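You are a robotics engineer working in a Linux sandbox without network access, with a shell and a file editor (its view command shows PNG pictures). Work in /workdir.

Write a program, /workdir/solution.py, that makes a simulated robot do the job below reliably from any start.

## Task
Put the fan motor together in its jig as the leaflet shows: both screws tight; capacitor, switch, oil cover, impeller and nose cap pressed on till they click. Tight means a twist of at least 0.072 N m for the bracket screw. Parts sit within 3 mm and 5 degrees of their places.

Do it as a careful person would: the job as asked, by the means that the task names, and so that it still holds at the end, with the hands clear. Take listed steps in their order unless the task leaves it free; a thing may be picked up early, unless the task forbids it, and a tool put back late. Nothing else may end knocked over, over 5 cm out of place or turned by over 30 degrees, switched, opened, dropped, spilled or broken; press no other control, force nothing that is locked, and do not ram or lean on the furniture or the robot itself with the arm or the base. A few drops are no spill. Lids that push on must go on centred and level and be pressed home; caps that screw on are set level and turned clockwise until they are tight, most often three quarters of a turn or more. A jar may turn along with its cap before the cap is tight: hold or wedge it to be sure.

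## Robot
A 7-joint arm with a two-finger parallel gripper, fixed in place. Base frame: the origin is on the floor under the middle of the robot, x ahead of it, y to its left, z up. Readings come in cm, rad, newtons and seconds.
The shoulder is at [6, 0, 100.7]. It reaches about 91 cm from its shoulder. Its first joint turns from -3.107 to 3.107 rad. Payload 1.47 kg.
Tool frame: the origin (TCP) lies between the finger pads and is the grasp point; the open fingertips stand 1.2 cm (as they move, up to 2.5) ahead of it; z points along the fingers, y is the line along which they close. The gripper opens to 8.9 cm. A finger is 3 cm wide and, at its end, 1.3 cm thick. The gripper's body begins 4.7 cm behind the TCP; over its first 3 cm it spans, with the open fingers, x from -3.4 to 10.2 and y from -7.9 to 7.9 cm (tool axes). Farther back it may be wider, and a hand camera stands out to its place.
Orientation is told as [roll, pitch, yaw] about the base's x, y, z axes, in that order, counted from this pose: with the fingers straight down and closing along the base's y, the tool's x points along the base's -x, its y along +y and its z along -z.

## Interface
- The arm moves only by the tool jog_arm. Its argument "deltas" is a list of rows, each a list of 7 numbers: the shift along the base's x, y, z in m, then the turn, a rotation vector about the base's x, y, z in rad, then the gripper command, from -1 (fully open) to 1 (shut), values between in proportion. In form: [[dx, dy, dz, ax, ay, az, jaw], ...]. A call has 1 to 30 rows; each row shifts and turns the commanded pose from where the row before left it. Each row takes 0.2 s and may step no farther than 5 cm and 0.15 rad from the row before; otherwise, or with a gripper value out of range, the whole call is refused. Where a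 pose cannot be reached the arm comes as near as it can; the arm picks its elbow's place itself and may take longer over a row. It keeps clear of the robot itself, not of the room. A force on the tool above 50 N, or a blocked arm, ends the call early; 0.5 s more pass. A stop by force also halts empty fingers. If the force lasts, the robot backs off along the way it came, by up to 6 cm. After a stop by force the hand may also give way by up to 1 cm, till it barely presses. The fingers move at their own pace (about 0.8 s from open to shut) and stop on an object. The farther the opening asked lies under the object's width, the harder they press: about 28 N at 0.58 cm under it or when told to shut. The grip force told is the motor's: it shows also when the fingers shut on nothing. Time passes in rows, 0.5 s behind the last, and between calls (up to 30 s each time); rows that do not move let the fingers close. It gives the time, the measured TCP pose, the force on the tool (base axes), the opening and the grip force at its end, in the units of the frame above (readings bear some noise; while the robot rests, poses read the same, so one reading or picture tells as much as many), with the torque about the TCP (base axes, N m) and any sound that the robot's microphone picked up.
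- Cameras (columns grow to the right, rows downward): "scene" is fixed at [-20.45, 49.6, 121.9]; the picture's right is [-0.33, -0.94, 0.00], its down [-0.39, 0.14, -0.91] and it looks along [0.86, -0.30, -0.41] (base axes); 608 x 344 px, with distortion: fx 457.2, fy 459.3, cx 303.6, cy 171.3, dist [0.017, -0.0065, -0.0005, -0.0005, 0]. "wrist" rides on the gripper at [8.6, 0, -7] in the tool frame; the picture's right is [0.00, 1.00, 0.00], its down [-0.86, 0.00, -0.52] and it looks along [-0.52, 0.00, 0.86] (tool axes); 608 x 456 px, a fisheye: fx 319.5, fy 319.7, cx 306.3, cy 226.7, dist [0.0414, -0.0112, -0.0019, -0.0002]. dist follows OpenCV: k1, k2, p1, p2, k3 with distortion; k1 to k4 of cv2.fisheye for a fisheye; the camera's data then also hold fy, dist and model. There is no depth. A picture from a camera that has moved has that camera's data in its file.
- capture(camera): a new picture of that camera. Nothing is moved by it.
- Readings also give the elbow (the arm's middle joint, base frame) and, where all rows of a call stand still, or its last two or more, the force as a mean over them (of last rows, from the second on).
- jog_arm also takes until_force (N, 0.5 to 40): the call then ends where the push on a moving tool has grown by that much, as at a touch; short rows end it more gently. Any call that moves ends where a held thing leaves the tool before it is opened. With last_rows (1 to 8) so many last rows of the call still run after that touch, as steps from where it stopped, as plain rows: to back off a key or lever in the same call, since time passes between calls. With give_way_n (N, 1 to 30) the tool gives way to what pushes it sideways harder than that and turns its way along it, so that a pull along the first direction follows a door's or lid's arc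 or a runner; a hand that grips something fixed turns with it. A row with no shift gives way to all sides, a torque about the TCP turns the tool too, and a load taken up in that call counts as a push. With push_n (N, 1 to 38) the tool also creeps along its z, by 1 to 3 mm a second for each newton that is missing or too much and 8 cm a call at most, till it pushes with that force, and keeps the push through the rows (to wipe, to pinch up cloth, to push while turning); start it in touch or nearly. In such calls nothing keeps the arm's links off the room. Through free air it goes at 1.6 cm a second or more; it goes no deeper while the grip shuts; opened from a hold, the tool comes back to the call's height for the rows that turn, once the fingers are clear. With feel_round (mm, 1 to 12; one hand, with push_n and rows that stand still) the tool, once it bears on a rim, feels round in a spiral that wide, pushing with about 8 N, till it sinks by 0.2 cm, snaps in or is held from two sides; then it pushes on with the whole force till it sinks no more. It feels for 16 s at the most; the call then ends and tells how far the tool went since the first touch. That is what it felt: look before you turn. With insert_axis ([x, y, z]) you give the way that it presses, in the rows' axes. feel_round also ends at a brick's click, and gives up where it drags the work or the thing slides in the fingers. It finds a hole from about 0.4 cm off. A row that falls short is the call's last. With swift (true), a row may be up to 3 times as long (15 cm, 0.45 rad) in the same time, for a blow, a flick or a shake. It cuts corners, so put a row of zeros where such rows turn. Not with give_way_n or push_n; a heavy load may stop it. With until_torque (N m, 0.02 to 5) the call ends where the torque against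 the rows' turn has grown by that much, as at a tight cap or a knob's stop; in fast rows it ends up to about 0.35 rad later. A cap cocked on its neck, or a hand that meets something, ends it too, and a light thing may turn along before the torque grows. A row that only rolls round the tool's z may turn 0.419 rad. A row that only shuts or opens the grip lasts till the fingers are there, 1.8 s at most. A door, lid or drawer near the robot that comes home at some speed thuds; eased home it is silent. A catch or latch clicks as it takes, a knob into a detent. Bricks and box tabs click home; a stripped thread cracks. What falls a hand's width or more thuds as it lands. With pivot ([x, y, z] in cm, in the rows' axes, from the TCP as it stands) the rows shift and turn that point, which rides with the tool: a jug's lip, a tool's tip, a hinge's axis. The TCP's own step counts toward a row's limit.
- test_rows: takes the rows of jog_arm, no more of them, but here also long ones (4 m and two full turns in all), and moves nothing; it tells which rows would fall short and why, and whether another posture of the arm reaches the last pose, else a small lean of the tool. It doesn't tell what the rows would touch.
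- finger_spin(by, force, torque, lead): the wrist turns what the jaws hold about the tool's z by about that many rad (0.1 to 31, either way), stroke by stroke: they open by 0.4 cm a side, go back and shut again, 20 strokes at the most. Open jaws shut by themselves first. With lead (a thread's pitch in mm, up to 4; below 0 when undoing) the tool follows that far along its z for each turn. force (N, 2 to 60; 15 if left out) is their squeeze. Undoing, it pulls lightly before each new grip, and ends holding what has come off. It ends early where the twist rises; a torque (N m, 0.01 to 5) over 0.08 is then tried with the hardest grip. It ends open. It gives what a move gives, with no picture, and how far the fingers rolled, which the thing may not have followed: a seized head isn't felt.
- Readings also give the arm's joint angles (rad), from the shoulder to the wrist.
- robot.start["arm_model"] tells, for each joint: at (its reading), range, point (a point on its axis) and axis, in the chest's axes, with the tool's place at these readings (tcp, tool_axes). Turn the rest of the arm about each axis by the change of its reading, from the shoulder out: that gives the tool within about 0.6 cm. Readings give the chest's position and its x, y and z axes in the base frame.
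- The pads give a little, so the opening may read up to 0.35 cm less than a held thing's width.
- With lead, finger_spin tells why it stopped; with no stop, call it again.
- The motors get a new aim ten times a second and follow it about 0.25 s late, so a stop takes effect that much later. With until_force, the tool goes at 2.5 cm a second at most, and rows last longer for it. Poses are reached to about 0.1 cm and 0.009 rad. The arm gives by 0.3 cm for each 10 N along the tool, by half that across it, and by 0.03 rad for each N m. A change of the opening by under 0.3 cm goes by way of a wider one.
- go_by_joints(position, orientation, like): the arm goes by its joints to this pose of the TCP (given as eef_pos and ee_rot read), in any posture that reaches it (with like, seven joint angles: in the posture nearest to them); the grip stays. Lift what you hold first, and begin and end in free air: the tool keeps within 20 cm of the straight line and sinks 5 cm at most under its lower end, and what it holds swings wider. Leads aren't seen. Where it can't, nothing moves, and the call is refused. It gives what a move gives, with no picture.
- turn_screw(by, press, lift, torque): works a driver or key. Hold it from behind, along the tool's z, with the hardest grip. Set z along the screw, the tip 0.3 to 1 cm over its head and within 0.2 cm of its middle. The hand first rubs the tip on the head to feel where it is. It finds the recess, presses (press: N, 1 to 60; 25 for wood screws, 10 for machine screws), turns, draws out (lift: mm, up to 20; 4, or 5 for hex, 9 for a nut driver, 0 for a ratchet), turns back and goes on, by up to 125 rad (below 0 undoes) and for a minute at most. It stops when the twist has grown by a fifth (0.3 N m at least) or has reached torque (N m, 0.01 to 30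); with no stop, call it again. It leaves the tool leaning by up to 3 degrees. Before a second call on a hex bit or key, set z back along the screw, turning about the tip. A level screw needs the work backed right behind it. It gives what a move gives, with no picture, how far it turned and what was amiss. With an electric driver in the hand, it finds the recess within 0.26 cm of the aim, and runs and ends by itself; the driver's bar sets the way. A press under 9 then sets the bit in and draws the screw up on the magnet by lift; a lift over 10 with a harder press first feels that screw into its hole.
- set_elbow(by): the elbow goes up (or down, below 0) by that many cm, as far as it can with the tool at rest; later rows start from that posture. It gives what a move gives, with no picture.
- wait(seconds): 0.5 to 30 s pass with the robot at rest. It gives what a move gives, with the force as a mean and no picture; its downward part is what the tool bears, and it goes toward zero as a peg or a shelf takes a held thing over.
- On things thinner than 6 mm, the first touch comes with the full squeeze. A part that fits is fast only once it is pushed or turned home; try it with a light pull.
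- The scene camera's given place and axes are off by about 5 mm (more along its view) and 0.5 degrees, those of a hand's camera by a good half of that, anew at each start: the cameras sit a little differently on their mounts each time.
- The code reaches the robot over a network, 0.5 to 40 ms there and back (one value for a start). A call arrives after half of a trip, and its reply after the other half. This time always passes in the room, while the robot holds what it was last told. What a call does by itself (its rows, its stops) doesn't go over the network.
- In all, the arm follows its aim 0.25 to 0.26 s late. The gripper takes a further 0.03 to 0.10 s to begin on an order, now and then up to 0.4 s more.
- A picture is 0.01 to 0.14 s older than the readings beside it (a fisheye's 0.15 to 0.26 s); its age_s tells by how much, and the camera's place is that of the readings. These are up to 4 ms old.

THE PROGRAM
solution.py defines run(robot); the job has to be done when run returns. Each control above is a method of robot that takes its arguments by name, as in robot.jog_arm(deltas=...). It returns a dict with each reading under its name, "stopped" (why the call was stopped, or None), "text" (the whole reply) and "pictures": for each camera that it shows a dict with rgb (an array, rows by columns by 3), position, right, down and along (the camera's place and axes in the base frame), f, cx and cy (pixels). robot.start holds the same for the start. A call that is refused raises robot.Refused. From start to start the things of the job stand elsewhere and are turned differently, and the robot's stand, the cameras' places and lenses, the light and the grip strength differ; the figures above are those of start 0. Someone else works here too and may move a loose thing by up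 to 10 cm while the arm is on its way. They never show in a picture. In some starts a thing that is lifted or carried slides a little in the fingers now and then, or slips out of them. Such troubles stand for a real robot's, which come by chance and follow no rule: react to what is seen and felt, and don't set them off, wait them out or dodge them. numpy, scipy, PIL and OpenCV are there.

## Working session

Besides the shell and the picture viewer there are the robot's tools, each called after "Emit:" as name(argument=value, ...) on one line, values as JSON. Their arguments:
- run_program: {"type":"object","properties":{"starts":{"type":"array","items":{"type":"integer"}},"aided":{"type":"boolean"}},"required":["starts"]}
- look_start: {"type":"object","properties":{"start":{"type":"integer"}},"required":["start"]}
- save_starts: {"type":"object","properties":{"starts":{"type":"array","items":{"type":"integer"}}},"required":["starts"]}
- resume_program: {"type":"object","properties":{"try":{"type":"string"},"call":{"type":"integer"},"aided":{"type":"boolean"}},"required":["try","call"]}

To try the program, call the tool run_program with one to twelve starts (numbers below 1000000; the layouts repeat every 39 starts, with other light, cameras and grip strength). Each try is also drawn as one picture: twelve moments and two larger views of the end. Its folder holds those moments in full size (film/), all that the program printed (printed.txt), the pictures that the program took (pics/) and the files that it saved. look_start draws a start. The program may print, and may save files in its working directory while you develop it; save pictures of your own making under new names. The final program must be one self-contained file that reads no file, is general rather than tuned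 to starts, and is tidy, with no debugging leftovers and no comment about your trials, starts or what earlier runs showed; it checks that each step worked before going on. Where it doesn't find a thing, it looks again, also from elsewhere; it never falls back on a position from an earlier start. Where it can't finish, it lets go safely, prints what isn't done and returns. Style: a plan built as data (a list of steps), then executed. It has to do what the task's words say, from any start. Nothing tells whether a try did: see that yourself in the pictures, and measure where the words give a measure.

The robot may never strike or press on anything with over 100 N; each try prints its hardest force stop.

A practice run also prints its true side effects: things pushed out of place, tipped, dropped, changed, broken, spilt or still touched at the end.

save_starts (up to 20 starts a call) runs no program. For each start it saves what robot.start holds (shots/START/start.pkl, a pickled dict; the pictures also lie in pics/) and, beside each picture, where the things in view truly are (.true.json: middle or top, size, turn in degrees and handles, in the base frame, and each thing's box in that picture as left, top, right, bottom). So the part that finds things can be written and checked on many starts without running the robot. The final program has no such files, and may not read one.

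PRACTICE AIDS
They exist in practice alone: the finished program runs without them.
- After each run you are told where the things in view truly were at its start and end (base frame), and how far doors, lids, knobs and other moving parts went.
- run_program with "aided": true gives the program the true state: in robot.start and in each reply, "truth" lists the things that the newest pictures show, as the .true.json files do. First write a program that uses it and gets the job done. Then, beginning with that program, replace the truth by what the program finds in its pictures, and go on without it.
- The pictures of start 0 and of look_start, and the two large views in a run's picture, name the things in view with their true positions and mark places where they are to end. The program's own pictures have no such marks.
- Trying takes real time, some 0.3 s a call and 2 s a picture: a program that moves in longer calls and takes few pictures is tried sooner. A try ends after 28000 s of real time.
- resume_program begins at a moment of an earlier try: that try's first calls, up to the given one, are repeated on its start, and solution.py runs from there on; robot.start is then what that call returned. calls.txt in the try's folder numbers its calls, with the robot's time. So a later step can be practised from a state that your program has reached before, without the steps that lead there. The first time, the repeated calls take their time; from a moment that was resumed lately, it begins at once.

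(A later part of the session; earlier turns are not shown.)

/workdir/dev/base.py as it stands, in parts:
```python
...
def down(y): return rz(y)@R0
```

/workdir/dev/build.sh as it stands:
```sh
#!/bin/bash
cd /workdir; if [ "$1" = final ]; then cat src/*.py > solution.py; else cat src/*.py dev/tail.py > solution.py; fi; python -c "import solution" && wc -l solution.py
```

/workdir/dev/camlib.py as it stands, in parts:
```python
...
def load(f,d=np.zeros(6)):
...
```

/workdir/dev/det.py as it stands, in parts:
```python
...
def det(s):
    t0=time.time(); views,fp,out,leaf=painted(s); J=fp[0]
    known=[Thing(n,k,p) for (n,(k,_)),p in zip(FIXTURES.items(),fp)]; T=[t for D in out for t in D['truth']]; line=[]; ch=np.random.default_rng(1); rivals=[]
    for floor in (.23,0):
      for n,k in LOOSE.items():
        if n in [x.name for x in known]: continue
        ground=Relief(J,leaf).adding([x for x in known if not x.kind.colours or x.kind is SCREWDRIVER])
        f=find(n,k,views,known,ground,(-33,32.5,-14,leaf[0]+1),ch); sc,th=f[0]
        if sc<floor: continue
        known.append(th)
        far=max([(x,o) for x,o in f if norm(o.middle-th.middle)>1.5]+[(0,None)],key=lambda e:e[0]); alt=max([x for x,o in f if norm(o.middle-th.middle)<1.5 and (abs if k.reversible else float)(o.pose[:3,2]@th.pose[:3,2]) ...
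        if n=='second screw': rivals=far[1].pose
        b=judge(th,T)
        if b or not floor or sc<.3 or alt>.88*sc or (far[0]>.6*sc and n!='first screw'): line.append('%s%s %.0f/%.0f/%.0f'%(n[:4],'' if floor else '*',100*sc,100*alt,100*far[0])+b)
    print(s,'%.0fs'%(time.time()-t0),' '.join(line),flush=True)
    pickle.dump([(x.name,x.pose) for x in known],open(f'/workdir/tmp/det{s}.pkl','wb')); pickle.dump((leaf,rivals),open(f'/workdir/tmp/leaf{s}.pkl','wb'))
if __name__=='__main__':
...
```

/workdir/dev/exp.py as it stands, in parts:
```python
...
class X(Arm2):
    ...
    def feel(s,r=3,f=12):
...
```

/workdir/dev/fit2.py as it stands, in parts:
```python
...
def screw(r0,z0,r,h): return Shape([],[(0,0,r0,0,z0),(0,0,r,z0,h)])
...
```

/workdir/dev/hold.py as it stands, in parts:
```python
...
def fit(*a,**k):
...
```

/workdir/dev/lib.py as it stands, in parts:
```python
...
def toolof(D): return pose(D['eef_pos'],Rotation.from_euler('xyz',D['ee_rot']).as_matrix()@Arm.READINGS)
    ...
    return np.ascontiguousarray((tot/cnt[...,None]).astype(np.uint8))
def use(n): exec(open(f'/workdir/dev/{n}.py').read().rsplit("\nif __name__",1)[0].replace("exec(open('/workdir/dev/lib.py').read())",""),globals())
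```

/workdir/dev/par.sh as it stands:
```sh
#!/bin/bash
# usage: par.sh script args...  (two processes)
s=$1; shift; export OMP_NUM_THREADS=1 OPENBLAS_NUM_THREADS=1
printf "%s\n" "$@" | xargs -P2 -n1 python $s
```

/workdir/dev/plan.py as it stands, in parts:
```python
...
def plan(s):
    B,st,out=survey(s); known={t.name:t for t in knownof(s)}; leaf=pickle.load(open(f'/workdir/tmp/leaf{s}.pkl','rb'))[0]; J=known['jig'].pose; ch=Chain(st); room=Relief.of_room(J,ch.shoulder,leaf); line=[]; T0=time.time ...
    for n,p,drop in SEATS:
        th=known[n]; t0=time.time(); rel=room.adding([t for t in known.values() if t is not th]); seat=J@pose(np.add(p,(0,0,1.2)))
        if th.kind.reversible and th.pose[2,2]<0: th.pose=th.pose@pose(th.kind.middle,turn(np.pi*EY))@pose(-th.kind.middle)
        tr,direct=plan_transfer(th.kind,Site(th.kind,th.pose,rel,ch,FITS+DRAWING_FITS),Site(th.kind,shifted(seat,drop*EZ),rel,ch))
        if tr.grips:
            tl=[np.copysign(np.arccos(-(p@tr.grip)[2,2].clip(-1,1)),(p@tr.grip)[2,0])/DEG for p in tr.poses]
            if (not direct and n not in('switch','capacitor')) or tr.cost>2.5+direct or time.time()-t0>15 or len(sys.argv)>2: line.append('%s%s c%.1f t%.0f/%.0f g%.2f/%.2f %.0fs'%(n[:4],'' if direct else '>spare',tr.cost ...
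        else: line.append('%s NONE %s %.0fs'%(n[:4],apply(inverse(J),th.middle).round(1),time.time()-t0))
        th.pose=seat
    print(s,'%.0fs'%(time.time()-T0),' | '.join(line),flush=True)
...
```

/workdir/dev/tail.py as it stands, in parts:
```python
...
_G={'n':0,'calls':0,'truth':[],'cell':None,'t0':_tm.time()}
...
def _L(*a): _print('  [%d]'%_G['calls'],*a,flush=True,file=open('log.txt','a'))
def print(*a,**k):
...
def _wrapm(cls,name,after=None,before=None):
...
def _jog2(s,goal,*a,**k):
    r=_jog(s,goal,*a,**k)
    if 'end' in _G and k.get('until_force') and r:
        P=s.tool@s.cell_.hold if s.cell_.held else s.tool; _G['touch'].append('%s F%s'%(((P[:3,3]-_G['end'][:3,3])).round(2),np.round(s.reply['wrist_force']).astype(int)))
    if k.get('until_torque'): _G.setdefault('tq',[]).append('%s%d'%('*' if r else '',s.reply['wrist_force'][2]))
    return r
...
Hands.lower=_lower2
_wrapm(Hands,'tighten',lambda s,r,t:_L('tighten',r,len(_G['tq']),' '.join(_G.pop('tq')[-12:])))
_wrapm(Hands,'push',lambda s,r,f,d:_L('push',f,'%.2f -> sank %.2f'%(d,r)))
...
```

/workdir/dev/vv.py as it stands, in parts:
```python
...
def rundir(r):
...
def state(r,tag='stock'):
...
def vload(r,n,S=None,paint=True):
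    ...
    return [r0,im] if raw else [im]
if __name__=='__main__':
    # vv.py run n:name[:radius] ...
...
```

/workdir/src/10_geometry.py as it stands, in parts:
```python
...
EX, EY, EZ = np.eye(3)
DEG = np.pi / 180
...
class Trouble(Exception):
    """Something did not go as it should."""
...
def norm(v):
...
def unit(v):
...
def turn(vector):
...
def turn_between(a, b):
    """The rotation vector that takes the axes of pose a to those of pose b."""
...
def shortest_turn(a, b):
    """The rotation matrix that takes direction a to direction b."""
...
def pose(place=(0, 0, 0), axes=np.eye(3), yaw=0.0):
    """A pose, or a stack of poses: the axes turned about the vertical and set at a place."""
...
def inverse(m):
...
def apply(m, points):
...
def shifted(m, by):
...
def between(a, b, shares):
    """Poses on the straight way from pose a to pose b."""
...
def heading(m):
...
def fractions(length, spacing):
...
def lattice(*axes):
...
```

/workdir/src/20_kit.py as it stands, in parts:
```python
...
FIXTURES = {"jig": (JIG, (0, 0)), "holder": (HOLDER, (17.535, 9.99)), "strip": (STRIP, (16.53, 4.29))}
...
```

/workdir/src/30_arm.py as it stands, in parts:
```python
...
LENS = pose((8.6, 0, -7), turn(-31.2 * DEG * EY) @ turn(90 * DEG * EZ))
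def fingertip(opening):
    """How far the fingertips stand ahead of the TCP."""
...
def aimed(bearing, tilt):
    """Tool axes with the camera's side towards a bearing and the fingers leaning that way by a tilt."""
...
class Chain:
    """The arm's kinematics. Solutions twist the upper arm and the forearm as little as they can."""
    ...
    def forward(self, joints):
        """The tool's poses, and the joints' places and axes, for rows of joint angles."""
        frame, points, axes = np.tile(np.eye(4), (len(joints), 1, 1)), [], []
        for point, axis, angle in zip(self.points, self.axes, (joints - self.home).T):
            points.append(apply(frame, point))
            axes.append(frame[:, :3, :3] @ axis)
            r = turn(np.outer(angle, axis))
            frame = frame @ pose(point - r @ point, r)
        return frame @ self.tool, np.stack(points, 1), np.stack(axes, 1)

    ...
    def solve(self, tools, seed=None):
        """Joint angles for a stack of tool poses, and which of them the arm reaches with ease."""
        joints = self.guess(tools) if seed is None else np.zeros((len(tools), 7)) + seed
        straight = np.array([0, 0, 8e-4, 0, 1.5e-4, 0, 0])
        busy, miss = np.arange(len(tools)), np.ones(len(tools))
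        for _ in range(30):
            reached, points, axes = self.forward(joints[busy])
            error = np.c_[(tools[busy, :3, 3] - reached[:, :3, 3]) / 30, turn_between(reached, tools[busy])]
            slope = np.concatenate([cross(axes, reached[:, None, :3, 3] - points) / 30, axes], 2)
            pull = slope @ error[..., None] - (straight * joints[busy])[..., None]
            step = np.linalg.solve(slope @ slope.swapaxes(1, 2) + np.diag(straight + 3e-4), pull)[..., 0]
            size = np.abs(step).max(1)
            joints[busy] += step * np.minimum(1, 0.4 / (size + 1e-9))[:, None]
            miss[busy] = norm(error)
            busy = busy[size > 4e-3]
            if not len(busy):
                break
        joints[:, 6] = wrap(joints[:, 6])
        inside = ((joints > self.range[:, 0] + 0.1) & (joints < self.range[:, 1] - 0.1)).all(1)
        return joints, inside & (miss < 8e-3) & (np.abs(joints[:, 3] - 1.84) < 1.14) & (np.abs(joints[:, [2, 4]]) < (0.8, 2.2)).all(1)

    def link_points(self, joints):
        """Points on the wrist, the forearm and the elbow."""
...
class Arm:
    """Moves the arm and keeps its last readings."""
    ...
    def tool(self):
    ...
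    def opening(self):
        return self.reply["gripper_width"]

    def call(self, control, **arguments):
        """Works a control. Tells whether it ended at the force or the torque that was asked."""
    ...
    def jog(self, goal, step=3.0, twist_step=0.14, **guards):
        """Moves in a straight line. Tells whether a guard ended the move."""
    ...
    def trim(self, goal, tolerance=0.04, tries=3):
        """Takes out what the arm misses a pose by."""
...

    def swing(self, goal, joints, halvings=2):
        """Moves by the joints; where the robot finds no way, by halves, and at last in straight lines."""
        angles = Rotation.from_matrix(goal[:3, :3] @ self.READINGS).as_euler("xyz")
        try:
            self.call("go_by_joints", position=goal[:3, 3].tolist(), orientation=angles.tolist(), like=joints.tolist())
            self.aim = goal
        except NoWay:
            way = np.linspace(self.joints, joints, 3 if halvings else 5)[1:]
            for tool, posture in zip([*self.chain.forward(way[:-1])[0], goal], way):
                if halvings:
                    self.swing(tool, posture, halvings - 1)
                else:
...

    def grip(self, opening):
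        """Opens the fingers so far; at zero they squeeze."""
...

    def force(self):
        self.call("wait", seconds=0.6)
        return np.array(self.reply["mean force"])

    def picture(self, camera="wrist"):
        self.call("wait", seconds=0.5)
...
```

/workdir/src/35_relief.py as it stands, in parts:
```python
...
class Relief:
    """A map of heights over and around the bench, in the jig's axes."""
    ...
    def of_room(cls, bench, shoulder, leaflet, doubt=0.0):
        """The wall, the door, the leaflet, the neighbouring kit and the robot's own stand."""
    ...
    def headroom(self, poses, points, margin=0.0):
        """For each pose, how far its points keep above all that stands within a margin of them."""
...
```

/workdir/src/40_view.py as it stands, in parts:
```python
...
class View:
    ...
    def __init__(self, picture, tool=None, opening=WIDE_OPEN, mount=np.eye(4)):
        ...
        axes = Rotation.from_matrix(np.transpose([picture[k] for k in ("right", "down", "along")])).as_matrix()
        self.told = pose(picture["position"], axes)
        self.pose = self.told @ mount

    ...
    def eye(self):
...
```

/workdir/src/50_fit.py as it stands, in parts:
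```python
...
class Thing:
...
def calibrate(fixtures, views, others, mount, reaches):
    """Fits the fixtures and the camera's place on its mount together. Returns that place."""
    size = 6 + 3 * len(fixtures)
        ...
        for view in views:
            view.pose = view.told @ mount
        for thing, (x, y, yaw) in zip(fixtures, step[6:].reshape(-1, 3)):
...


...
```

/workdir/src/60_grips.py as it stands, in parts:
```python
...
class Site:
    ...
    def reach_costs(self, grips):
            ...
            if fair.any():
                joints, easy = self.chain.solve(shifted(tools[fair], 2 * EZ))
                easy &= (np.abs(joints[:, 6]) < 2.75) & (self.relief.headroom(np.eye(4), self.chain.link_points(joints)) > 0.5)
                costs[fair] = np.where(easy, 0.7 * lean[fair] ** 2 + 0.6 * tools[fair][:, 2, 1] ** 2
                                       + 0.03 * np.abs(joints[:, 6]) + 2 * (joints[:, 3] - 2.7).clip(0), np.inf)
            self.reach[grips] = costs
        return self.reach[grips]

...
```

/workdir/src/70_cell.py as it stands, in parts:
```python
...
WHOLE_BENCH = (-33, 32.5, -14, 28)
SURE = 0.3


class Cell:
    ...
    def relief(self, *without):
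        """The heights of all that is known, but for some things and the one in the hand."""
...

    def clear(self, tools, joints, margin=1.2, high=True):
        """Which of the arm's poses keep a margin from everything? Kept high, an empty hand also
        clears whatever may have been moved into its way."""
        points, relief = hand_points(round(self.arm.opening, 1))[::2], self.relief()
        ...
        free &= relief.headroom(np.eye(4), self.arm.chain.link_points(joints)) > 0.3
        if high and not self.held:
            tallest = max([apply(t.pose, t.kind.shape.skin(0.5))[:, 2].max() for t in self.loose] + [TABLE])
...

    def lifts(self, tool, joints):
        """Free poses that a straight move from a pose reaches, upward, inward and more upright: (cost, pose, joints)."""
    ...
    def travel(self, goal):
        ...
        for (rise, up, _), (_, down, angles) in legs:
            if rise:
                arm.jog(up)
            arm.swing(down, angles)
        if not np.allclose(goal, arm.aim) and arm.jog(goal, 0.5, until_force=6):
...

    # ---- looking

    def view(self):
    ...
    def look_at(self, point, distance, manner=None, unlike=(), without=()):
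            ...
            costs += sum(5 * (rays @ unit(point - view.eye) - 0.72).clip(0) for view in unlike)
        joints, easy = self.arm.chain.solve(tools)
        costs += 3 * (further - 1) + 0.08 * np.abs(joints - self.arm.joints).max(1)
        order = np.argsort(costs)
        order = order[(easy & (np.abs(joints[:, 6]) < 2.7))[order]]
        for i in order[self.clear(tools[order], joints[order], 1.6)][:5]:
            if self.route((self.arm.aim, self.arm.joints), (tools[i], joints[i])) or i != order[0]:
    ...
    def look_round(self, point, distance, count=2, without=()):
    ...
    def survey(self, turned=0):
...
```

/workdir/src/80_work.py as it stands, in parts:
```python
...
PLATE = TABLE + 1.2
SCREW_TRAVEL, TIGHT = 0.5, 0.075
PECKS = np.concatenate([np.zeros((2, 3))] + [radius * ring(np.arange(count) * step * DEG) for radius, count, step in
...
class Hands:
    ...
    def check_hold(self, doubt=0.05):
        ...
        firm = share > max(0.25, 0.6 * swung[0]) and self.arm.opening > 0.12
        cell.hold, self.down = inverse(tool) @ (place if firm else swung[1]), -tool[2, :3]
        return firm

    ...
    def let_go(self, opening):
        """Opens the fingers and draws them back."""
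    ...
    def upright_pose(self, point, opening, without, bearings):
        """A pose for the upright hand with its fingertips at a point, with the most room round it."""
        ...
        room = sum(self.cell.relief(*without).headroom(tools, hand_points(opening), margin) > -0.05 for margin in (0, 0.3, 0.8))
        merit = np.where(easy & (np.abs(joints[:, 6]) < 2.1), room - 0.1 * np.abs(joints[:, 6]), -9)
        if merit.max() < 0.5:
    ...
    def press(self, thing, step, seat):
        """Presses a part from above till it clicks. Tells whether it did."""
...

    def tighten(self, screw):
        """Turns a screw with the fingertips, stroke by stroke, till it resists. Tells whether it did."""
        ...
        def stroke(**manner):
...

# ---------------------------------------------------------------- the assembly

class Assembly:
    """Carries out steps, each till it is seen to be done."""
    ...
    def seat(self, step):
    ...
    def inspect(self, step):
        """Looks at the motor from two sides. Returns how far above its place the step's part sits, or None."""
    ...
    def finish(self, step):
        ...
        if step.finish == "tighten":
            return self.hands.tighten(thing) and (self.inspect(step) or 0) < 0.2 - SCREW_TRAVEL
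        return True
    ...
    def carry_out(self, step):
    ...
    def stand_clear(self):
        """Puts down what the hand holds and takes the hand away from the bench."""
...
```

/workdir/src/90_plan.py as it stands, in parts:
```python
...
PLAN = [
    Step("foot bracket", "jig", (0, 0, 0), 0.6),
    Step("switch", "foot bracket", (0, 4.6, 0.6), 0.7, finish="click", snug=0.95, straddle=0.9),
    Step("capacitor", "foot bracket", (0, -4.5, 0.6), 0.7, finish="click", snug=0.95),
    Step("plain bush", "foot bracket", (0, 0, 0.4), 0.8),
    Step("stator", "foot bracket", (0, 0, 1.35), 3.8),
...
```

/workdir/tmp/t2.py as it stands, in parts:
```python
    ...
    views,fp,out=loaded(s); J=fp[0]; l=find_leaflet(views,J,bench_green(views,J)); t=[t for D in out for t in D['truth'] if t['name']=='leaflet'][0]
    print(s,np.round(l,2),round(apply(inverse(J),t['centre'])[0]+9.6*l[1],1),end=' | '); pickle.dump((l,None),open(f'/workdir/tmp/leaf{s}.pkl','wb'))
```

```bash
cd /workdir && python - <<'E'
import re
def sub(f,a,b,n=1):
    s=open(f).read(); assert s.count(a)>=1,(f,a); assert n==0 or s.count(a)==n,(f,a,s.count(a)); open(f,'w').write(s.replace(a,b))
# camera
sub('src/40_view.py','''        self.told = pose(picture["position"], axes)
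        self.pose = self.told @ mount''','''        self.nominal = pose(picture["position"], axes) if tool is None else tool @ LENS
        self.pose = self.nominal @ mount''')
sub('src/50_fit.py','view.told @ mount','view.nominal @ mount')
# chain
sub('src/30_arm.py','and which of them the arm reaches with ease."""','and which of them the arm reaches."""')
sub('src/30_arm.py','''        inside = ((joints > self.range[:, 0] + 0.1) & (joints < self.range[:, 1] - 0.1)).all(1)
        return joints, inside & (miss < 8e-3) & (np.abs(joints[:, 3] - 1.84) < 1.14) & (np.abs(joints[:, [2, 4]]) < (0.8, 2.2)).all(1)
''','''        return joints, (miss < 8e-3) & (joints[:, 3] > 0.5) & (self.leeway(joints) > 0.06)

    def leeway(self, joints):
        return np.minimum(joints - self.range[:, 0], self.range[:, 1] - joints).min(1)

    def strains(self, tools):
        """Joint angles for tool poses, and how awkward they are; without end where they leave no room to move."""
        joints, reached = self.solve(tools)
        _, _, upper, elbow, fore, bend, roll = np.abs(joints).T
        easy = reached & (self.leeway(joints) > 0.18) & (elbow > 0.85) & (upper < 0.8) & (fore < 2.1) & (roll < 2.75)
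        strain = 0.03 * roll + 2 * (np.abs(elbow - 1.9) - 0.8).clip(0) + (0.25 - bend).clip(0)
        return joints, np.where(easy, strain, np.inf)
''')
s=open('src/30_arm.py').read(); a=s.index('    def swing('); b=s.index('    def grip(')
s=s[:a]+'''    def swing(self, goal, joints, halvings=3):
        """Moves by the joints. A wide way, or one that the robot refuses, is taken by halves, at last straight."""
        way = np.linspace(self.joints, joints, 9)
        tools = self.chain.forward(way)[0]
        places, angles = tools[:, :3, 3], Rotation.from_matrix(goal[:3, :3] @ self.READINGS).as_euler("xyz")
        aside = places - np.linspace(places[0], places[-1], 9)
        if norm(aside).max() < 16 and places[:, 2].min() > places[[0, -1], 2].min() - 4:
            with suppress(NoWay):
                self.call("go_by_joints", position=goal[:3, 3].tolist(), orientation=angles.tolist(), like=joints.tolist())
                self.aim = goal
                return
        if halvings:
            self.swing(tools[4], way[4], halvings - 1)
            self.swing(goal, joints, halvings - 1)
        else:
            self.jog(goal, 2.0)

'''+s[b:]; open('src/30_arm.py','w').write(s)
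sub('src/60_grips.py','''                joints, easy = self.chain.solve(shifted(tools[fair], 2 * EZ))
                easy &= (np.abs(joints[:, 6]) < 2.75) & (self.relief.headroom(np.eye(4), self.chain.link_points(joints)) > 0.5)
                costs[fair] = np.where(easy, 0.7 * lean[fair] ** 2 + 0.6 * tools[fair][:, 2, 1] ** 2
                                       + 0.03 * np.abs(joints[:, 6]) + 2 * (joints[:, 3] - 2.7).clip(0), np.inf)
''','''                joints, strain = self.chain.strains(shifted(tools[fair], 2 * EZ))
                free = self.relief.headroom(np.eye(4), self.chain.link_points(joints)) > 0.5
                costs[fair] = np.where(free, 0.7 * lean[fair] ** 2 + 0.6 * tools[fair][:, 2, 1] ** 2 + strain, np.inf)
''')
s=open('src/70_cell.py').read(); a=s.index('    def lifts('); b=s.index('    # ---- looking\n')
s=s[:a]+'''    def lifts(self, tool, joints, margin):
        """Free poses that a straight move from a pose reaches, upward, inward and more upright: (cost, pose, joints)."""
        lean = turn_between(np.eye(3), shortest_turn(tool[:3, 2], -EZ))
        rightings = [0, 0.25, 0.5] if norm(lean) > 0.4 and joints[5] > 0.6 else [0]
        rise, pull, right = lattice([0, 1.5, 3.5, 6, 9, 13, 18, 24], [0, 2.5, 7], rightings).T
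        inward = unit((apply(self.bench, (-2, -12, 0)) - tool[:3, 3]) * (1, 1, 0))
        tools = pose(tool[:3, 3] + np.outer(rise, EZ) + np.outer(pull, inward), turn(np.outer(right, lean)) @ tool[:3, :3])
        angles, fair = self.arm.chain.solve(tools, joints)
        angles[0], fair[0] = joints, True
        fair &= (np.abs(angles - joints).max(1) < 1.2) & self.clear(tools, angles, margin)
        for i in np.flatnonzero(fair & (pull + right > 0)):
            shares = fractions(rise[i] + pull[i] + 10 * right[i], 0.7)
            fair[i] = self.clear(between(tool, tools[i], shares), joints + np.outer(shares, angles[i] - joints), 0.1).all()
        return [(rise[i] + 1.5 * pull[i] + 16 * right[i], tools[i], angles[i]) for i in np.flatnonzero(fair)]

    def swing_is_clear(self, start, end, margin):
        joints = np.linspace(start, end, 3 + int(np.abs(end - start).max() / 0.04))
        tools = self.arm.chain.forward(joints)[0]
        return self.clear(tools[::4], joints[::4], margin).all() and self.clear(tools, joints, margin).all()

    def route(self, start, goal, margin=WIDE_BERTH):
        """The lowest way between two poses of the arm: where it leaves the one, and comes down to the other."""
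        ways = sorted(product(self.lifts(*start, margin), self.lifts(*goal, margin)), key=lambda way: way[0][0] + way[1][0])
        return next(((up, down) for up, down in ways[:150] if self.swing_is_clear(up[2], down[2], margin)), None)

    def next_leg(self, goal):
        """The first leg of a way to a goal, direct or by a place high over the bench, and whether it is the last."""
        here = self.arm.aim, self.arm.joints
        hubs = self.bench @ pose([(-2, -6, 22), (-8, -12, 30)], aimed(90 * DEG, 0.0))
        for margin in (WIDE_BERTH, 0.6):
            if leg := self.route(here, goal, margin):
                return leg, margin, True
            for hub in zip(hubs, self.arm.chain.solve(hubs)[0]):
                if self.route(hub, goal, margin) and (leg := self.route(here, hub, margin)):
                    return leg, margin, False
        raise Trouble("there is no free way to a pose")

    def travel(self, goal):
        """Goes to a pose, over all that stands between."""
        arm = self.arm
        (joints,), (reached,) = arm.chain.solve(goal[None])
        for _ in range(5 * reached):
            ((rise, up, _), (_, down, angles)), margin, last = self.next_leg((goal, joints))
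            if rise and arm.jog(up, 1.0, **({"until_force": 15} if rise > 90 else {})):
                raise Trouble("the hand met something on its way up")
            if self.swing_is_clear(arm.joints, angles, margin - 0.4):
                arm.swing(down, angles)
                if last and not np.allclose(goal, arm.aim) and arm.jog(goal, 0.5, until_force=6):
                    raise Trouble("the hand met something on its way down")
                if last:
                    return
        raise Trouble("a pose is out of reach")

'''+s[b:]
s=s.replace('''            if rise and arm.jog(up, 1.0, **({"until_force": 15} if rise > 90 else {})):
                raise Trouble("the hand met something on its way up")
''','''            if rise:
                arm.jog(up, 2.0)
''')
s=s.replace('''    def clear(self, tools, joints, margin=1.2, high=True):
        """Which of the arm's poses keep a margin from everything? Kept high, an empty hand also
        clears whatever may have been moved into its way."""''','''    def clear(self, tools, joints, margin):
        """Which of the arm's poses keep a margin from everything? With a wide one, an empty hand also
        clears whatever may have been moved into its way."""''').replace("if high and not self.held:","if margin >= WIDE_BERTH and not self.held:")
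s=s.replace("SURE = 0.3\n","SURE = 0.3\nWIDE_BERTH = 1.2\n")
s=s.replace('''        joints, easy = self.arm.chain.solve(tools)
        costs += 3 * (further - 1) + 0.08 * np.abs(joints - self.arm.joints).max(1)
        order = np.argsort(costs)
        order = order[(easy & (np.abs(joints[:, 6]) < 2.7))[order]]
''','''        joints, strain = self.arm.chain.strains(tools)
        costs += 3 * (further - 1) + 0.08 * np.abs(joints - self.arm.joints).max(1) + 0.4 * strain
        order = np.argsort(costs)[:np.isfinite(costs).sum()]
''')
open('src/70_cell.py','w').write(s)
sub('src/80_work.py','''        joints, easy = self.arm.chain.solve(tools)
''','''        joints, easy = self.arm.chain.solve(tools)
''')
E
cat > dev/fake.py <<'E'
# kinematic dry run of the whole plan from a saved stock: fake.py run|layout
exec(open('/workdir/dev/lib.py').read()); use('vv')
def stock(a):
    if '_' in a: return state(a)
    s=int(a); B,st,out=survey(s); T=dict(pickle.load(open(f'/workdir/tmp/det{s}.pkl','rb')))
    return dict(start=st,bench=T['jig'],leaflet=pickle.load(open(f'/workdir/tmp/leaf{s}.pkl','rb'))[0],things=T)
LINE=[]
class Rb:
    class Refused(Exception): pass
    def __init__(s,st):
        s.start=dict(st); s.ch=Chain(st); s.q=np.array(st['joint angles']); s.T=toolof(st); s.w=8.85; s.n=0
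    def rep(s,stop=None):
        s.n+=1
        return {'eef_pos':s.T[:3,3],'ee_rot':Rotation.from_matrix(s.T[:3,:3]@Arm.READINGS).as_euler('xyz'),'joint angles':s.q,'gripper_width':s.w,'text':'','stopped':stop}
    def wait(s,**k): return s.rep()
    def go_by_joints(s,position,orientation,like):
        s.T=pose(position,Rotation.from_euler('xyz',orientation).as_matrix()@Arm.READINGS); s.q=np.array(like); return s.rep()
    def jog_arm(s,deltas,**k):
        for d in deltas: s.T=pose(s.T[:3,3]+np.array(d[:3])*100,turn(d[3:6])@s.T[:3,:3])
        (q,),(ok,)=s.ch.solve(s.T[None],s.q)
        if not ok: LINE.append('jog!%s'%q.round(1))
        s.q=q; s.w=max(4.45*(1-d[6])-.05,s.obj if d[6]==1 else 0); return s.rep()
def dry(a):
    S=stock(a); r=Rb(S['start']); A=Assembly(r); c=A.cell; h=A.hands; t0=time.time()
    c.room=Relief.of_room(S['bench'],c.arm.chain.shoulder,S['leaflet']); c.things={n:Thing(n,KINDS[n],p) for n,p in S['things'].items()}
    class V:
        def __init__(s): s.eye=(c.arm.tool@LENS)[:3,3]
    c.view=V; c.gone=lambda *a:False; h.check_hold=lambda *a:True; globals()['fit']=lambda *a,**k:1
    c.examine=lambda t:bool(c.look_round(t.middle,17+.6*t.kind.size,without=[t]))
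    pk=h.pick
    def pick(t,tr):
        r.obj=tr.grips.width; tl=[np.copysign(np.arccos(-(p@tr.grip)[2,2].clip(-1,1)),(p@tr.grip)[2,0])/DEG for p in tr.poses]
        far=norm((tr.poses[1]-c.bench)[:2,3])>7
        if far or tr.cost>2.5: LINE.append('%s%s c%.1f t%.0f/%.0f g%.2f/%.2f'%(t.name[:4],'>spare'*int(far),tr.cost,*tl,tr.fits[0].gap+10*tr.fits[0].aside+100*tr.grips.endwise,tr.fits[1].gap))
        pk(t,tr)
    h.pick=pick
    def sd(place,opening): c.travel(shifted(place,2*EZ)@inverse(c.hold)); c.arm.jog(place@inverse(c.hold)); h.let_go(opening)
    h.set_down=sd
    h.lower=lambda path,step:[c.arm.jog(p@inverse(c.hold)) for p in path]
    def finish(step):
        t=c.things[step.part]; t.pose=shifted(t.pose,-EZ*step.drop); c.look_round(t.middle,19,without=[t,*c.fitted]); c.fitted.append(t)
        if step.finish=='click': h.press(t,step,A.seat(step))
        return True
    A.finish=finish
    nl=c.next_leg
    def next_leg(g):
        x=nl(g)
        if x[1]<1 or not x[2]: LINE.append('m'*(x[1]<1)+'hub'*(not x[2]))
        return x
    c.next_leg=next_leg
    globals()['print']=lambda *a:LINE.append('##'+str(a[0]))
    c.survey(); c.survey(45); c.survey(-45); LINE.append('surveyed')
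    for st in PLAN:
        try: A.carry_out(st)
        except Trouble as e: LINE.append('STOP '+str(e)); break
    A.stand_clear()
    L=[x for i,x in enumerate(LINE) if i==0 or LINE[i-1]!=x]
    sys.stdout.write('%s %.0fs %s\n'%(a,time.time()-t0,' | '.join(L)[:600]))
if __name__=='__main__': dry(sys.argv[1])
E
time dev/par.sh dev/fake.py 035_start3 035_start7 035_start18 035_start5
```

```text
035_start7 142s surveyed | capa>spare c2.0 t0/-0 g100.60/0.60 | capa c2.8 t67/-23 g0.60/0.20
035_start3 156s surveyed | swit c4.3 t45/-45 g15.30/0.60 | hub | jog![ 0.8  1.4 -0.   0.2 -0.   2.2 -0. ] | m | capa>spare c2.1 t0/0 g-7.70/0.60 | capa c2.8 t67/-22 g0.60/0.20 | hub
035_start18 150s surveyed | swit>spare c0.6 t-9/-8 g0.60/0.60 | hub | m
035_start5 190s surveyed | swit>spare c0.6 t-8/-8 g0.60/0.60 | roto>spare c0.6 t0/0 g0.60/0.60 | capa>spare c1.8 t30/30 g0.35/0.60
real	5m48.401s
user	8m58.367s
sys	0m14.560s
```

```bash
cd /workdir && export OMP_NUM_THREADS=1 OPENBLAS_NUM_THREADS=1 && python -m cProfile -o tmp/prof dev/fake.py 035_start18 && python -c "
import pstats; pstats.Stats('tmp/prof').sort_stats('cumtime').print_stats(32)" | grep -v '^$' | cut -c1-130 | sed -e 's/\/workdir\///' | tail -32
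```

```text
035_start18 140s surveyed | swit>spare c0.6 t-9/-8 g0.60/0.60 | hub | m
    396/1    0.015    0.000  140.596  140.596 {built-in method builtins.exec}
        1    0.000    0.000  140.596  140.596 dev/fake.py:1(<module>)
        1    0.003    0.003  139.598  139.598 dev/fake.py:23(dry)
       14    0.000    0.000  111.126    7.938 src/80_work.py:390(carry_out)
       15    0.001    0.000   85.013    5.668 src/80_work.py:290(fetch)
       91    0.148    0.002   76.127    0.837 src/70_cell.py:119(look_at)
    28824   13.851    0.000   63.378    0.002 src/35_relief.py:52(headroom)
      227    0.013    0.000   55.423    0.244 src/70_cell.py:78(route)
     9017    0.529    0.000   51.328    0.006 src/70_cell.py:44(clear)
      454    0.343    0.001   50.660    0.112 src/70_cell.py:58(lifts)
       29    0.001    0.000   48.341    1.667 src/70_cell.py:141(look_round)
       15    0.001    0.000   46.791    3.119 src/80_work.py:245(plan)
       15    0.001    0.000   46.775    3.118 src/60_grips.py:215(plan_transfer)
       55    0.025    0.000   46.062    0.837 src/60_grips.py:168(best_transfer)
      127    0.008    0.000   38.742    0.305 src/70_cell.py:95(travel)
     1034    3.653    0.004   38.574    0.037 src/30_arm.py:73(solve)
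      128    0.001    0.000   33.849    0.264 dev/fake.py:46(next_leg)
      128    0.015    0.000   33.848    0.264 src/70_cell.py:83(next_leg)
    19996    9.129    0.000   33.261    0.002 src/30_arm.py:49(forward)
      633    0.635    0.001   30.881    0.049 src/60_grips.py:130(best)
      213    0.020    0.000   28.527    0.134 src/30_arm.py:96(strains)
        3    0.001    0.000   27.789    9.263 src/70_cell.py:147(survey)
       14    0.000    0.000   26.113    1.865 dev/fake.py:40(finish)
       15    0.000    0.000   23.836    1.589 src/70_cell.py:222(locate)
       15    0.000    0.000   23.836    1.589 dev/fake.py:29(<lambda>)
   183510   23.093    0.000   23.247    0.000 src/10_geometry.py:79(apply)
    29773   16.532    0.001   21.967    0.001 src/35_relief.py:33(cells)
     9139    2.146    0.000   15.308    0.002 src/30_arm.py:104(link_points)
    17567    4.232    0.000   14.689    0.001 src/10_geometry.py:51(turn_between)
   152410    4.940    0.000   12.024    0.000 src/10_geometry.py:67(pose)
      432    0.011    0.000    8.898    0.021 {built-in method builtins.sum}
      305    8.781    0.029    8.781    0.029 {dilate}
```

```bash
cd /workdir && cat > dev/ed.py <<'E'
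def sub(f,a,b,n=1):
    f='/workdir/src/'+[x for x in __import__('os').listdir('/workdir/src') if x.startswith(f)][0] if len(f)==2 else f
    s=open(f).read(); assert s.count(a)>=1,(f,a); assert n==0 or s.count(a)==n,(f,a,s.count(a)); open(f,'w').write(s.replace(a,b))
def cut(f,a,b,new):
    f='/workdir/src/'+[x for x in __import__('os').listdir('/workdir/src') if x.startswith(f)][0] if len(f)==2 else f
    s=open(f).read(); assert s.count(a)==1,(a,s.count(a)); i=s.index(a); j=s.index(b,i+1) if b else len(s); open(f,'w').write(s[:i]+new+s[j:])
E
python - <<'E'
exec(open('/workdir/dev/ed.py').read())
sub('60','''                joints, strain = self.chain.strains(shifted(tools[fair], 2 * EZ))
''','''                outward = unit((self.poses[0, :3, 3] - self.chain.shoulder) * (1, 1, 0))
                backed = np.outer(4 * (-tools[fair][:, :3, 2] @ outward).clip(0), outward)
                joints, strain = self.chain.strains(shifted(tools[fair], 2 * EZ + backed))
''')
sub('80','''        joints, easy = self.arm.chain.solve(tools)
''','''        joints, strain = self.arm.chain.strains(tools)
''')
sub('80','np.where(easy & (np.abs(joints[:, 6]) < 2.1), room - 0.1 * np.abs(joints[:, 6]), -9)','np.where(np.abs(joints[:, 6]) < 2.1, room - 0.2 * strain, -9)')
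E
cat > tmp/q.py <<'E'
exec(open('/workdir/dev/lib.py').read()); use('vv')
# recalibrate the saved runs under the new camera model
for r in sys.argv[1:]:
    r=rundir(r); S=state(r); S['mount']=np.eye(4)
    views=[vload(r,n,S,False)[0] for n in range(2,14)]
    fx=[Thing(n,k,S['things'][n]) for n,(k,_) in FIXTURES.items()]
    m=calibrate(fx,views,fx,np.eye(4),(6,4,3,3,2,2,1.5,1,1))
    print(r,m[:3,3],(fx[0].pose-S['things']['jig'])[:3,3],[round(fit([f],views,fx,(1,1,0,0,0,.1),(1,)),2) for f in fx])
    for f in glob.glob(r+'/state_*.pkl'):
        X=pickle.load(open(f,'rb')); X['mount']=m; pickle.dump(X,open(f,'wb'))
E
dev/par.sh tmp/q.py 035_start3 035_start5 035_start7 035_start18; python dev/hold.py 035_start5 035_start18 035_start7 | cut -c1-190
```

```text
/workdir/runs/035_start5 [-0.061  0.302  0.265] [0.02  0.052 0.   ] [np.float64(0.62), np.float64(0.71), np.float64(0.72)]
/workdir/runs/035_start3 [-0.145  0.232 -0.37 ] [ 0.058 -0.032  0.   ] [np.float64(0.59), np.float64(0.69), np.float64(0.66)]
/workdir/runs/035_start7 [ 0.272 -0.222 -0.196] [ 0.13  -0.056  0.   ] [np.float64(0.61), np.float64(0.68), np.float64(0.7)]
/workdir/runs/035_start18 [-0.048  0.091  0.468] [ 0.003 -0.023  0.   ] [np.float64(0.6), np.float64(0.72), np.float64(0.71)]
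035_start5 19 foot bracket True 0.66 0.74 0.47 [0.07 0.01 0.  ] 0.1 truth-est [ 0.15  0.09 -0.08] tilt 0 -> 0.1 truth-est [ 0.09  0.06 -0.08] tilt 0
035_start5 20 foot bracket True 0.73 0.79 0.48 [0.02 0.01 0.  ] 0.3 truth-est [ 0.1   0.12 -0.13] tilt 0 -> 0.3 truth-est [ 0.07  0.11 -0.13] tilt 0
035_start5 26 switch True 0.63 0.64 0.72 [-0.01 -0.    0.  ] 90.0 truth-est [-0.04 -0.02 -0.02] tilt 90 -> 90.0 truth-est [-0.05 -0.01 -0.02] tilt 90
035_start5 27 switch True 0.68 0.68 0.74 [-0.01  0.01  0.  ] 90.1 truth-est [ 0.06 -0.02  0.03] tilt 90 -> 90.1 truth-est [ 0.06 -0.01  0.03] tilt 90
035_start5 31 switch True 0.71 0.69 0.62 [0.01 0.   0.02] 90.0 truth-est [0.03 0.08 0.01] tilt 90 -> 90.0 truth-est [0.01 0.07 0.01] tilt 90
035_start5 32 switch True 0.68 0.67 0.64 [-0.    0.01  0.  ] 0.1 truth-est [ 0.01  0.02 -0.08] tilt 0 -> 0.1 truth-est [ 0.    0.03 -0.08] tilt 0
035_start5 40 rotor True 0.59 0.58 0.68 [-0.    0.02  0.  ] 0.0 truth-est [0.   0.07 0.03] tilt 0 -> 0.0 truth-est [-0.01  0.09  0.03] tilt 0
035_start5 41 rotor True 0.58 0.60 0.68 [-0.01  0.01 -0.  ] 0.1 truth-est [0.03 0.09 0.02] tilt 0 -> 0.1 truth-est [0.03 0.1  0.02] tilt 0
035_start5 45 capacitor True 0.69 0.70 0.70 [ 0.03 -0.02  0.02] 94.0 truth-est [ 0.04  0.1  -0.2 ] tilt 90 -> 94.0 truth-est [ 0.03  0.05 -0.2 ] tilt 90
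035_start5 46 capacitor True 0.66 0.72 0.72 [ 0.01 -0.    0.01] 89.8 truth-est [-0.04  0.06 -0.2 ] tilt 86 -> 89.8 truth-est [-0.03  0.06 -0.2 ] tilt 86
035_start5 50 capacitor True 0.60 0.60 0.66 [-0.01 -0.    0.  ] 90.0 truth-est [-0.07  0.01 -0.04] tilt 90 -> 90.0 truth-est [-0.08  0.02 -0.04] tilt 90
035_start5 51 capacitor True 0.64 0.65 0.72 [ 0.01 -0.    0.01] 0.2 truth-est [-0.01  0.05 -0.  ] tilt 0 -> 0.2 truth-est [-0.01  0.04 -0.  ] tilt 0
035_start5 57 plain bush True 0.70 0.72 0.73 [0.02 0.   0.  ] 2.1 truth-est [ 0.06 -0.02 -0.15] tilt 0 -> 2.1 truth-est [ 0.04 -0.02 -0.15] tilt 0
035_start5 58 plain bush True 0.66 0.65 0.66 [ 0.01 -0.01  0.  ] 0.3 truth-est [ 0.02  0.02 -0.12] tilt 2 -> 0.3 truth-est [-0.    0.02 -0.12] tilt 2
035_start5 64 stator True 0.55 0.56 0.50 [0.03 0.01 0.01] 0.1 truth-est [ 0.01  0.08 -0.07] tilt 0 -> 0.1 truth-est [-0.    0.05 -0.06] tilt 0
035_start5 65 stator True 0.64 0.65 0.54 [0.03 0.01 0.01] 0.2 truth-est [ 0.11 -0.03  0.03] tilt 0 -> 0.2 truth-est [ 0.08 -0.03  0.03] tilt 0
035_start5 71 rotor True 0.55 0.56 0.63 [-0.02  0.02 -0.  ] 0.0 truth-est [ 0.01  0.04 -0.05] tilt 0 -> 0.0 truth-est [ 0.01  0.06 -0.05] tilt 0
035_start5 72 rotor True 0.58 0.67 0.58 [-0.02  0.02 -0.  ] 0.1 truth-est [ 0.09 -0.01 -0.02] tilt 0 -> 0.1 truth-est [ 0.1   0.02 -0.02] tilt 0
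035_start5 78 spacer True 0.55 0.64 0.69 [ 0.01 -0.    0.  ] 3.1 truth-est [ 0.03 -0.   -0.19] tilt 0 -> 3.1 truth-est [ 0.02 -0.01 -0.19] tilt 0
035_start5 79 spacer True 0.63 0.73 0.71 [0.04 0.   0.  ] 0.2 truth-est [ 0.09 -0.   -0.22] tilt 3 -> 0.2 truth-est [ 0.05 -0.02 -0.21] tilt 3
035_start5 85 top bracket True 0.76 0.75 0.47 [0.02 0.01 0.  ] 0.3 -> 0.3
035_start5 86 top bracket True 0.74 0.72 0.48 [0.   0.01 0.  ] 0.2 truth-est [-0.01  0.04 -0.1 ] tilt 0 -> 0.2 truth-est [-0.    0.04 -0.1 ] tilt 0
035_start5 92 first screw True 0.60 0.46 0.70 [ 0.   -0.01  0.  ] 0.0 truth-est [-0.06 -0.01  0.02] tilt 2 -> 0.0 truth-est [-0.06 -0.02  0.03] tilt 2
035_start5 93 first screw True 0.62 0.55 0.70 [-0. -0.  0.] 0.1 truth-est [ 0.03  0.03 -0.01] tilt 2 -> 0.1 truth-est [ 0.03  0.02 -0.01] tilt 2
035_start5 105 second screw True 0.58 0.55 0.67 [-0.   -0.03  0.  ] 0.0 truth-est [ 0.04  0.07 -0.05] tilt 2 -> 0.0 truth-est [ 0.06  0.05 -0.04] tilt 2
035_start5 106 second screw True 0.63 0.52 0.64 [-0.01 -0.01 -0.  ] 0.2 truth-est [ 0.07  0.02 -0.02] tilt 2 -> 0.2 truth-est [ 0.08  0.01 -0.02] tilt 2
035_start5 116 flanged bush True 0.60 0.74 0.74 [ 0.04 -0.    0.  ] 0.8 truth-est [ 0.05 -0.   -0.09] tilt 0 -> 0.8 truth-est [ 0.02 -0.02 -0.09] tilt 0
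035_start5 117 flanged bush True 0.67 0.71 0.73 [0.02 0.   0.  ] 0.1 truth-est [ 0.05  0.06 -0.07] tilt 1 -> 0.1 truth-est [ 0.03  0.05 -0.07] tilt 1
035_start5 123 oil cover True 0.54 0.76 0.79 [-0.    0.    0.23] 2.0 truth-est [-0.01  0.03 -0.12] tilt 0 -> 2.0 truth-est [-0.01  0.03  0.11] tilt 0
035_start5 124 oil cover True 0.78 0.76 0.79 [-0.01  0.   -0.  ] 0.2 truth-est [0.09 0.02 0.11] tilt 2 -> 0.2 truth-est [0.09 0.03 0.11] tilt 2
035_start5 130 impeller True 0.50 0.51 0.61 [0.06 0.01 0.01] 0.0 -> 0.0
035_start5 131 impeller True 0.56 0.53 0.64 [0.04 0.01 0.01] 0.1 truth-est [0.15 0.07 0.03] tilt 0 -> 0.1 truth-est [0.11 0.05 0.03] tilt 0
035_start5 137 nose cap True 0.70 0.71 0.75 [-0.01  0.01 -0.  ] 1.4 truth-est [-0.    0.07 -0.16] tilt 0 -> 1.4 truth-est [ 0.01  0.06 -0.16] tilt 0
035_start5 138 nose cap True 0.72 0.72 0.75 [0.   0.01 0.  ] 0.2 truth-est [-0.06  0.01 -0.21] tilt 1 -> 0.2 truth-est [-0.07  0.02 -0.21] tilt 1
35_start18 17 foot bracket True 0.75 0.72 0.43 [ 0.04  0.01 -0.  ] 0.4 truth-est [ 0.13 -0.08 -0.06] tilt 0 -> 0.4 truth-est [ 0.1  -0.05 -0.06] tilt 0
35_start18 18 foot bracket True 0.75 0.75 0.44 [ 0.    0.01 -0.  ] 0.1 truth-est [ 0.09  0.1  -0.02] tilt 0 -> 0.1 truth-est [ 0.09  0.1  -0.02] tilt 0
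35_start18 24 switch True 0.70 0.69 0.74 [0. 0. 0.] 10.2 truth-est [-0.01 -0.01 -0.01] tilt 11 -> 10.2 truth-est [-0.01 -0.   -0.01] tilt 11
35_start18 25 switch True 0.72 0.74 0.75 [0.02 0.01 0.  ] 0.2 truth-est [-0.01  0.07  0.  ] tilt 1 -> 0.2 truth-est [-0.04  0.06  0.01] tilt 1
35_start18 31 capacitor True 0.62 0.47 0.72 [-0.02  0.01  0.01] 90.1 truth-est [0.04 0.07 0.03] tilt 90 -> 90.1 truth-est [0.04 0.04 0.03] tilt 90
35_start18 32 capacitor True 0.67 0.62 0.67 [-0.02 -0.01 -0.01] 25.8 truth-est [-0.01 -0.   -0.04] tilt 26 -> 25.8 truth-est [ 0.01  0.01 -0.04] tilt 26
035_start7 19 foot bracket True 0.48 0.67 0.42 [0.1  0.02 0.21] 0.2 truth-est [-0.05 -0.13 -0.18] tilt 0 -> 0.2 truth-est [-0.02 -0.13  0.05] tilt 0
035_start7 20 foot bracket True 0.66 0.63 0.47 [ 0.01  0.02 -0.  ] 0.2 truth-est [0.02 0.13 0.07] tilt 0 -> 0.2 truth-est [0.01 0.14 0.07] tilt 0
035_start7 21 foot bracket True 0.24 0.36 0.45 [ 0.26 -0.02  0.52] 0.2 truth-est [ 0.05  0.36 -0.5 ] tilt 2 -> 0.2 truth-est [0.05 0.31 0.08] tilt 2
035_start7 25 foot bracket True 0.54 0.67 0.48 [0.11 0.02 0.  ] 0.3 truth-est [ 0.01  0.14 -0.23] tilt 0 -> 0.3 truth-est [-0.03  0.04 -0.23] tilt 0
035_start7 26 foot bracket True 0.63 0.73 0.47 [0.04 0.   0.  ] 0.1 truth-est [ 0.02  0.07 -0.16] tilt 0 -> 0.1 truth-est [-0.01  0.05 -0.16] tilt 0
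035_start7 32 switch True 0.64 0.51 0.75 [0.03 0.01 0.03] 91.2 truth-est [ 0.1  -0.07 -0.19] tilt 90 -> 91.2 truth-est [ 0.08 -0.03 -0.19] tilt 90
035_start7 33 switch True 0.35 0.66 0.73 [0.21 0.02 0.21] 0.2 truth-est [-0.31 -0.22 -0.29] tilt 1 -> 0.2 truth-est [-0.32 -0.2   0.  ] tilt 1
```

```bash
cd /workdir && python - <<'E'
exec(open('/workdir/dev/ed.py').read())
sub('80','''        cell.hold, self.down = inverse(tool) @ (place if firm else swung[1]), -tool[2, :3]
        return firm''','''        if firm:
            cell.hold, self.down = inverse(tool) @ place, -tool[2, :3]
        return firm''')
cut('80','    def tighten(self','\n\n# ---------------------------------------------------------------- the assembly','''    def feel(self, goal, opening):
        """Brings the fingertips down near a pose till they touch. Returns the height at which they do."""
        self.arm.grip(opening)
        self.arm.jog(shifted(goal, 0.35 * EZ), 0.3, until_force=3)
        self.arm.trim(self.arm.aim)
        if not self.arm.jog(shifted(goal, -0.5 * EZ), 0.05, until_force=2.5):
            raise Trouble("the fingertips feel nothing")
        return self.arm.tool[2, 3]

    def tighten(self, screw):
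        """Turns a screw with the fingertips, stroke by stroke. Tells whether it is home and resists."""
        cell, arm, opening = self.cell, self.arm, 1.7
        bracket = cell.things["top bracket"]
        spot = np.r_[screw.pose[:2, 3], apply(bracket.pose, 1.33 * EZ)[2]]
        middle = self.upright_pose(spot, opening, [screw], heading(bracket.pose) + np.array([0, np.pi]))
        arm.grip(opening + 0.6)
        cell.travel(shifted(middle, 2 * EZ))

        def resists():
            arm.jog(back)
            arm.trim(back, 0.04, 2)
            arm.grip(0)
            gripped = 0.45 < arm.opening < 1.1
            stopped = gripped and arm.jog(back @ pose(yaw=STROKE), until_torque=TIGHT)
            arm.grip(opening)
            return stopped

        for _ in range(9):
            level = self.feel(middle, opening + 0.6)
            if level > middle[2, 3] + 0.35:
                raise Trouble(f"the fingers do not come down beside the {screw.name}")
            back = shifted(middle, EZ * (level + 0.04 - middle[2, 3])) @ pose(yaw=-STROKE / 2)
            arm.jog(shifted(back, 0.2 * EZ))
            arm.grip(opening)
            arm.jog(back)
            arm.trim(back, 0.04)
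            arm.ratchet(STROKE, 6)
            tight = all(resists() for _ in range(3))
            if tight:
                arm.jog(back)
                arm.trim(back, 0.04)
                arm.ratchet(STROKE, 3)
            arm.jog(shifted(middle, (1.4 if tight else 0.4) * EZ))
            if tight and self.feel(shifted(middle, 0.6 * EZ), 0.1) - level < HEAD + 0.15:
                break
            tight = False
            arm.jog(shifted(middle, 1.4 * EZ))
        arm.jog(shifted(middle, 3 * EZ), 0.5)
        return tight
''')
sub('80','SCREW_TRAVEL, TIGHT = 0.5, 0.075','SCREW_TRAVEL, HEAD, TIGHT, STROKE = 0.5, 0.36, 0.072, 90 * DEG')
sub('80','return self.hands.tighten(thing) and (self.inspect(step) or 0) < 0.2 - SCREW_TRAVEL','''if not self.hands.tighten(thing):
                return False
            thing.pose = shifted(self.seat(step), -SCREW_TRAVEL * EZ)''')
sub('30','''    def force(self):
        self.call("wait", seconds=0.6)
        return np.array(self.reply["mean force"])

''','''    def ratchet(self, angle, strokes):
        """Shuts the fingers, rolls the hand, opens them as before and rolls back, so many times."""
        roll = np.r_[0, 0, 0, self.aim[:3, 2] * angle / 4]
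        rows = [[*(roll * way).tolist(), jaw] for sign, jaw in ((1, 1.0), (-1, self.jaw)) for way in (0, *[sign] * 4)]
        for done in range(0, strokes, 3):
            self.call("jog_arm", deltas=rows * min(3, strokes - done))

''')
E
grep -n "def tighten" -A3 src/80_work.py; sed -n '/def stroke/,+3p' src/80_work.py
```

```text
191:    def tighten(self, screw):
192-        """Turns a screw with the fingertips, stroke by stroke. Tells whether it is home and resists."""
193-        cell, arm, opening = self.cell, self.arm, 1.7
194-        bracket = cell.things["top bracket"]
```

```bash
cd /workdir && python - <<'E'
exec(open('/workdir/dev/ed.py').read())
cut('80','    def feel(self','\n\n# ---------------------------------------------------------------- the assembly','''    def feel(self, goal, opening):
        """Brings the fingertips down near a pose till they touch. Returns how far above the pose's they are then."""
        arm = self.arm
        arm.grip(opening)
        arm.jog(shifted(goal, 0.4 * EZ), 0.3, until_force=3)
        if not arm.jog(shifted(goal, -0.7 * EZ), 0.05, until_force=2.5):
            raise Trouble("the fingertips feel nothing")
        return arm.tool[2, 3] - goal[2, 3] + fingertip(ASTRIDE) - fingertip(opening)

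    def wind(self, start, strokes):
        """Turns a screw by some strokes of the fingertips, and then tries it. Tells whether it resists."""
        arm = self.arm
        for trial in range(3):
            arm.jog(start)
            arm.trim(start)
            if not trial:
                arm.ratchet(STROKE, strokes)
            arm.grip(0)
            stopped = 0.45 < arm.opening < 1.1 and arm.jog(start @ pose(yaw=STROKE), until_torque=TIGHT)
            arm.grip(ASTRIDE)
            if not stopped:
                return False
        return True

    def tighten(self, screw):
        """Turns a screw till it resists. Tells whether it does, with its head down on the bracket."""
        cell, arm, bracket = self.cell, self.arm, self.cell.things["top bracket"]
        spot = np.r_[screw.pose[:2, 3], apply(bracket.pose, 1.33 * EZ)[2]]
        middle = self.upright_pose(spot, ASTRIDE, [screw], heading(bracket.pose) + np.array([0, np.pi]))
        arm.grip(ASTRIDE + 0.6)
        cell.travel(shifted(middle, 1.5 * EZ))
        for _ in range(9):
            arm.trim(arm.aim)
            level = self.feel(middle, ASTRIDE + 0.6)
            if level > 0.35:
                raise Trouble(f"the fingers do not come down beside the {screw.name}")
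            start = shifted(middle, (level + 0.04) * EZ) @ pose(yaw=-STROKE / 2)
            arm.jog(shifted(middle, (level + 0.2) * EZ))
            arm.grip(ASTRIDE)
            tight = self.wind(start, 6) and self.wind(start, 3)
            arm.jog(shifted(arm.aim, 0.3 * EZ))
            arm.jog(shifted(middle, 1.5 * EZ))
            if tight:
                head = self.feel(shifted(middle, (level + 0.6) * EZ), 0.1) + 0.6
                arm.jog(shifted(middle, 1.5 * EZ))
                if head < HEAD + 0.12:
                    return True
        return False
''')
sub('80','SCREW_TRAVEL, HEAD, TIGHT, STROKE = 0.5, 0.36, 0.072, 90 * DEG','''SCREW_TRAVEL, HEAD, TIGHT = 0.5, 0.36, 0.072
STROKE, ASTRIDE = 90 * DEG, 1.7     # the hand's roll in one stroke on a screw, and its opening between strokes''')
sub('dev/tail.py','''    if k.get('until_torque'): _G.setdefault('tq',[]).append('%s%d'%('*' if r else '',s.reply['wrist_force'][2]))''','''    if k.get('until_torque'): _G.setdefault('tq',[]).append('%s(z%.2f w%.2f)'%('*%d'%(90-norm(turn_between(s.tool,goal))/DEG) if r else '-',s.tool[2,3]-goal[2,3],s.opening))''')
sub('dev/tail.py','''_wrapm(Hands,'tighten',lambda s,r,t:_L('tighten',r,len(_G['tq']),' '.join(_G.pop('tq')[-12:])))''','''_wrapm(Hands,'tighten',lambda s,r,t:_L('tighten',r,' '.join(_G.pop('tq',[]))))
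_wrapm(Hands,'feel',lambda s,r,g,o:_G.setdefault('tq',[]).append('%s%.2f'%(('L',r) if o>1 else ('H',r+.6))))''')
E
dev/build.sh
```

```text
2091 solution.py
```

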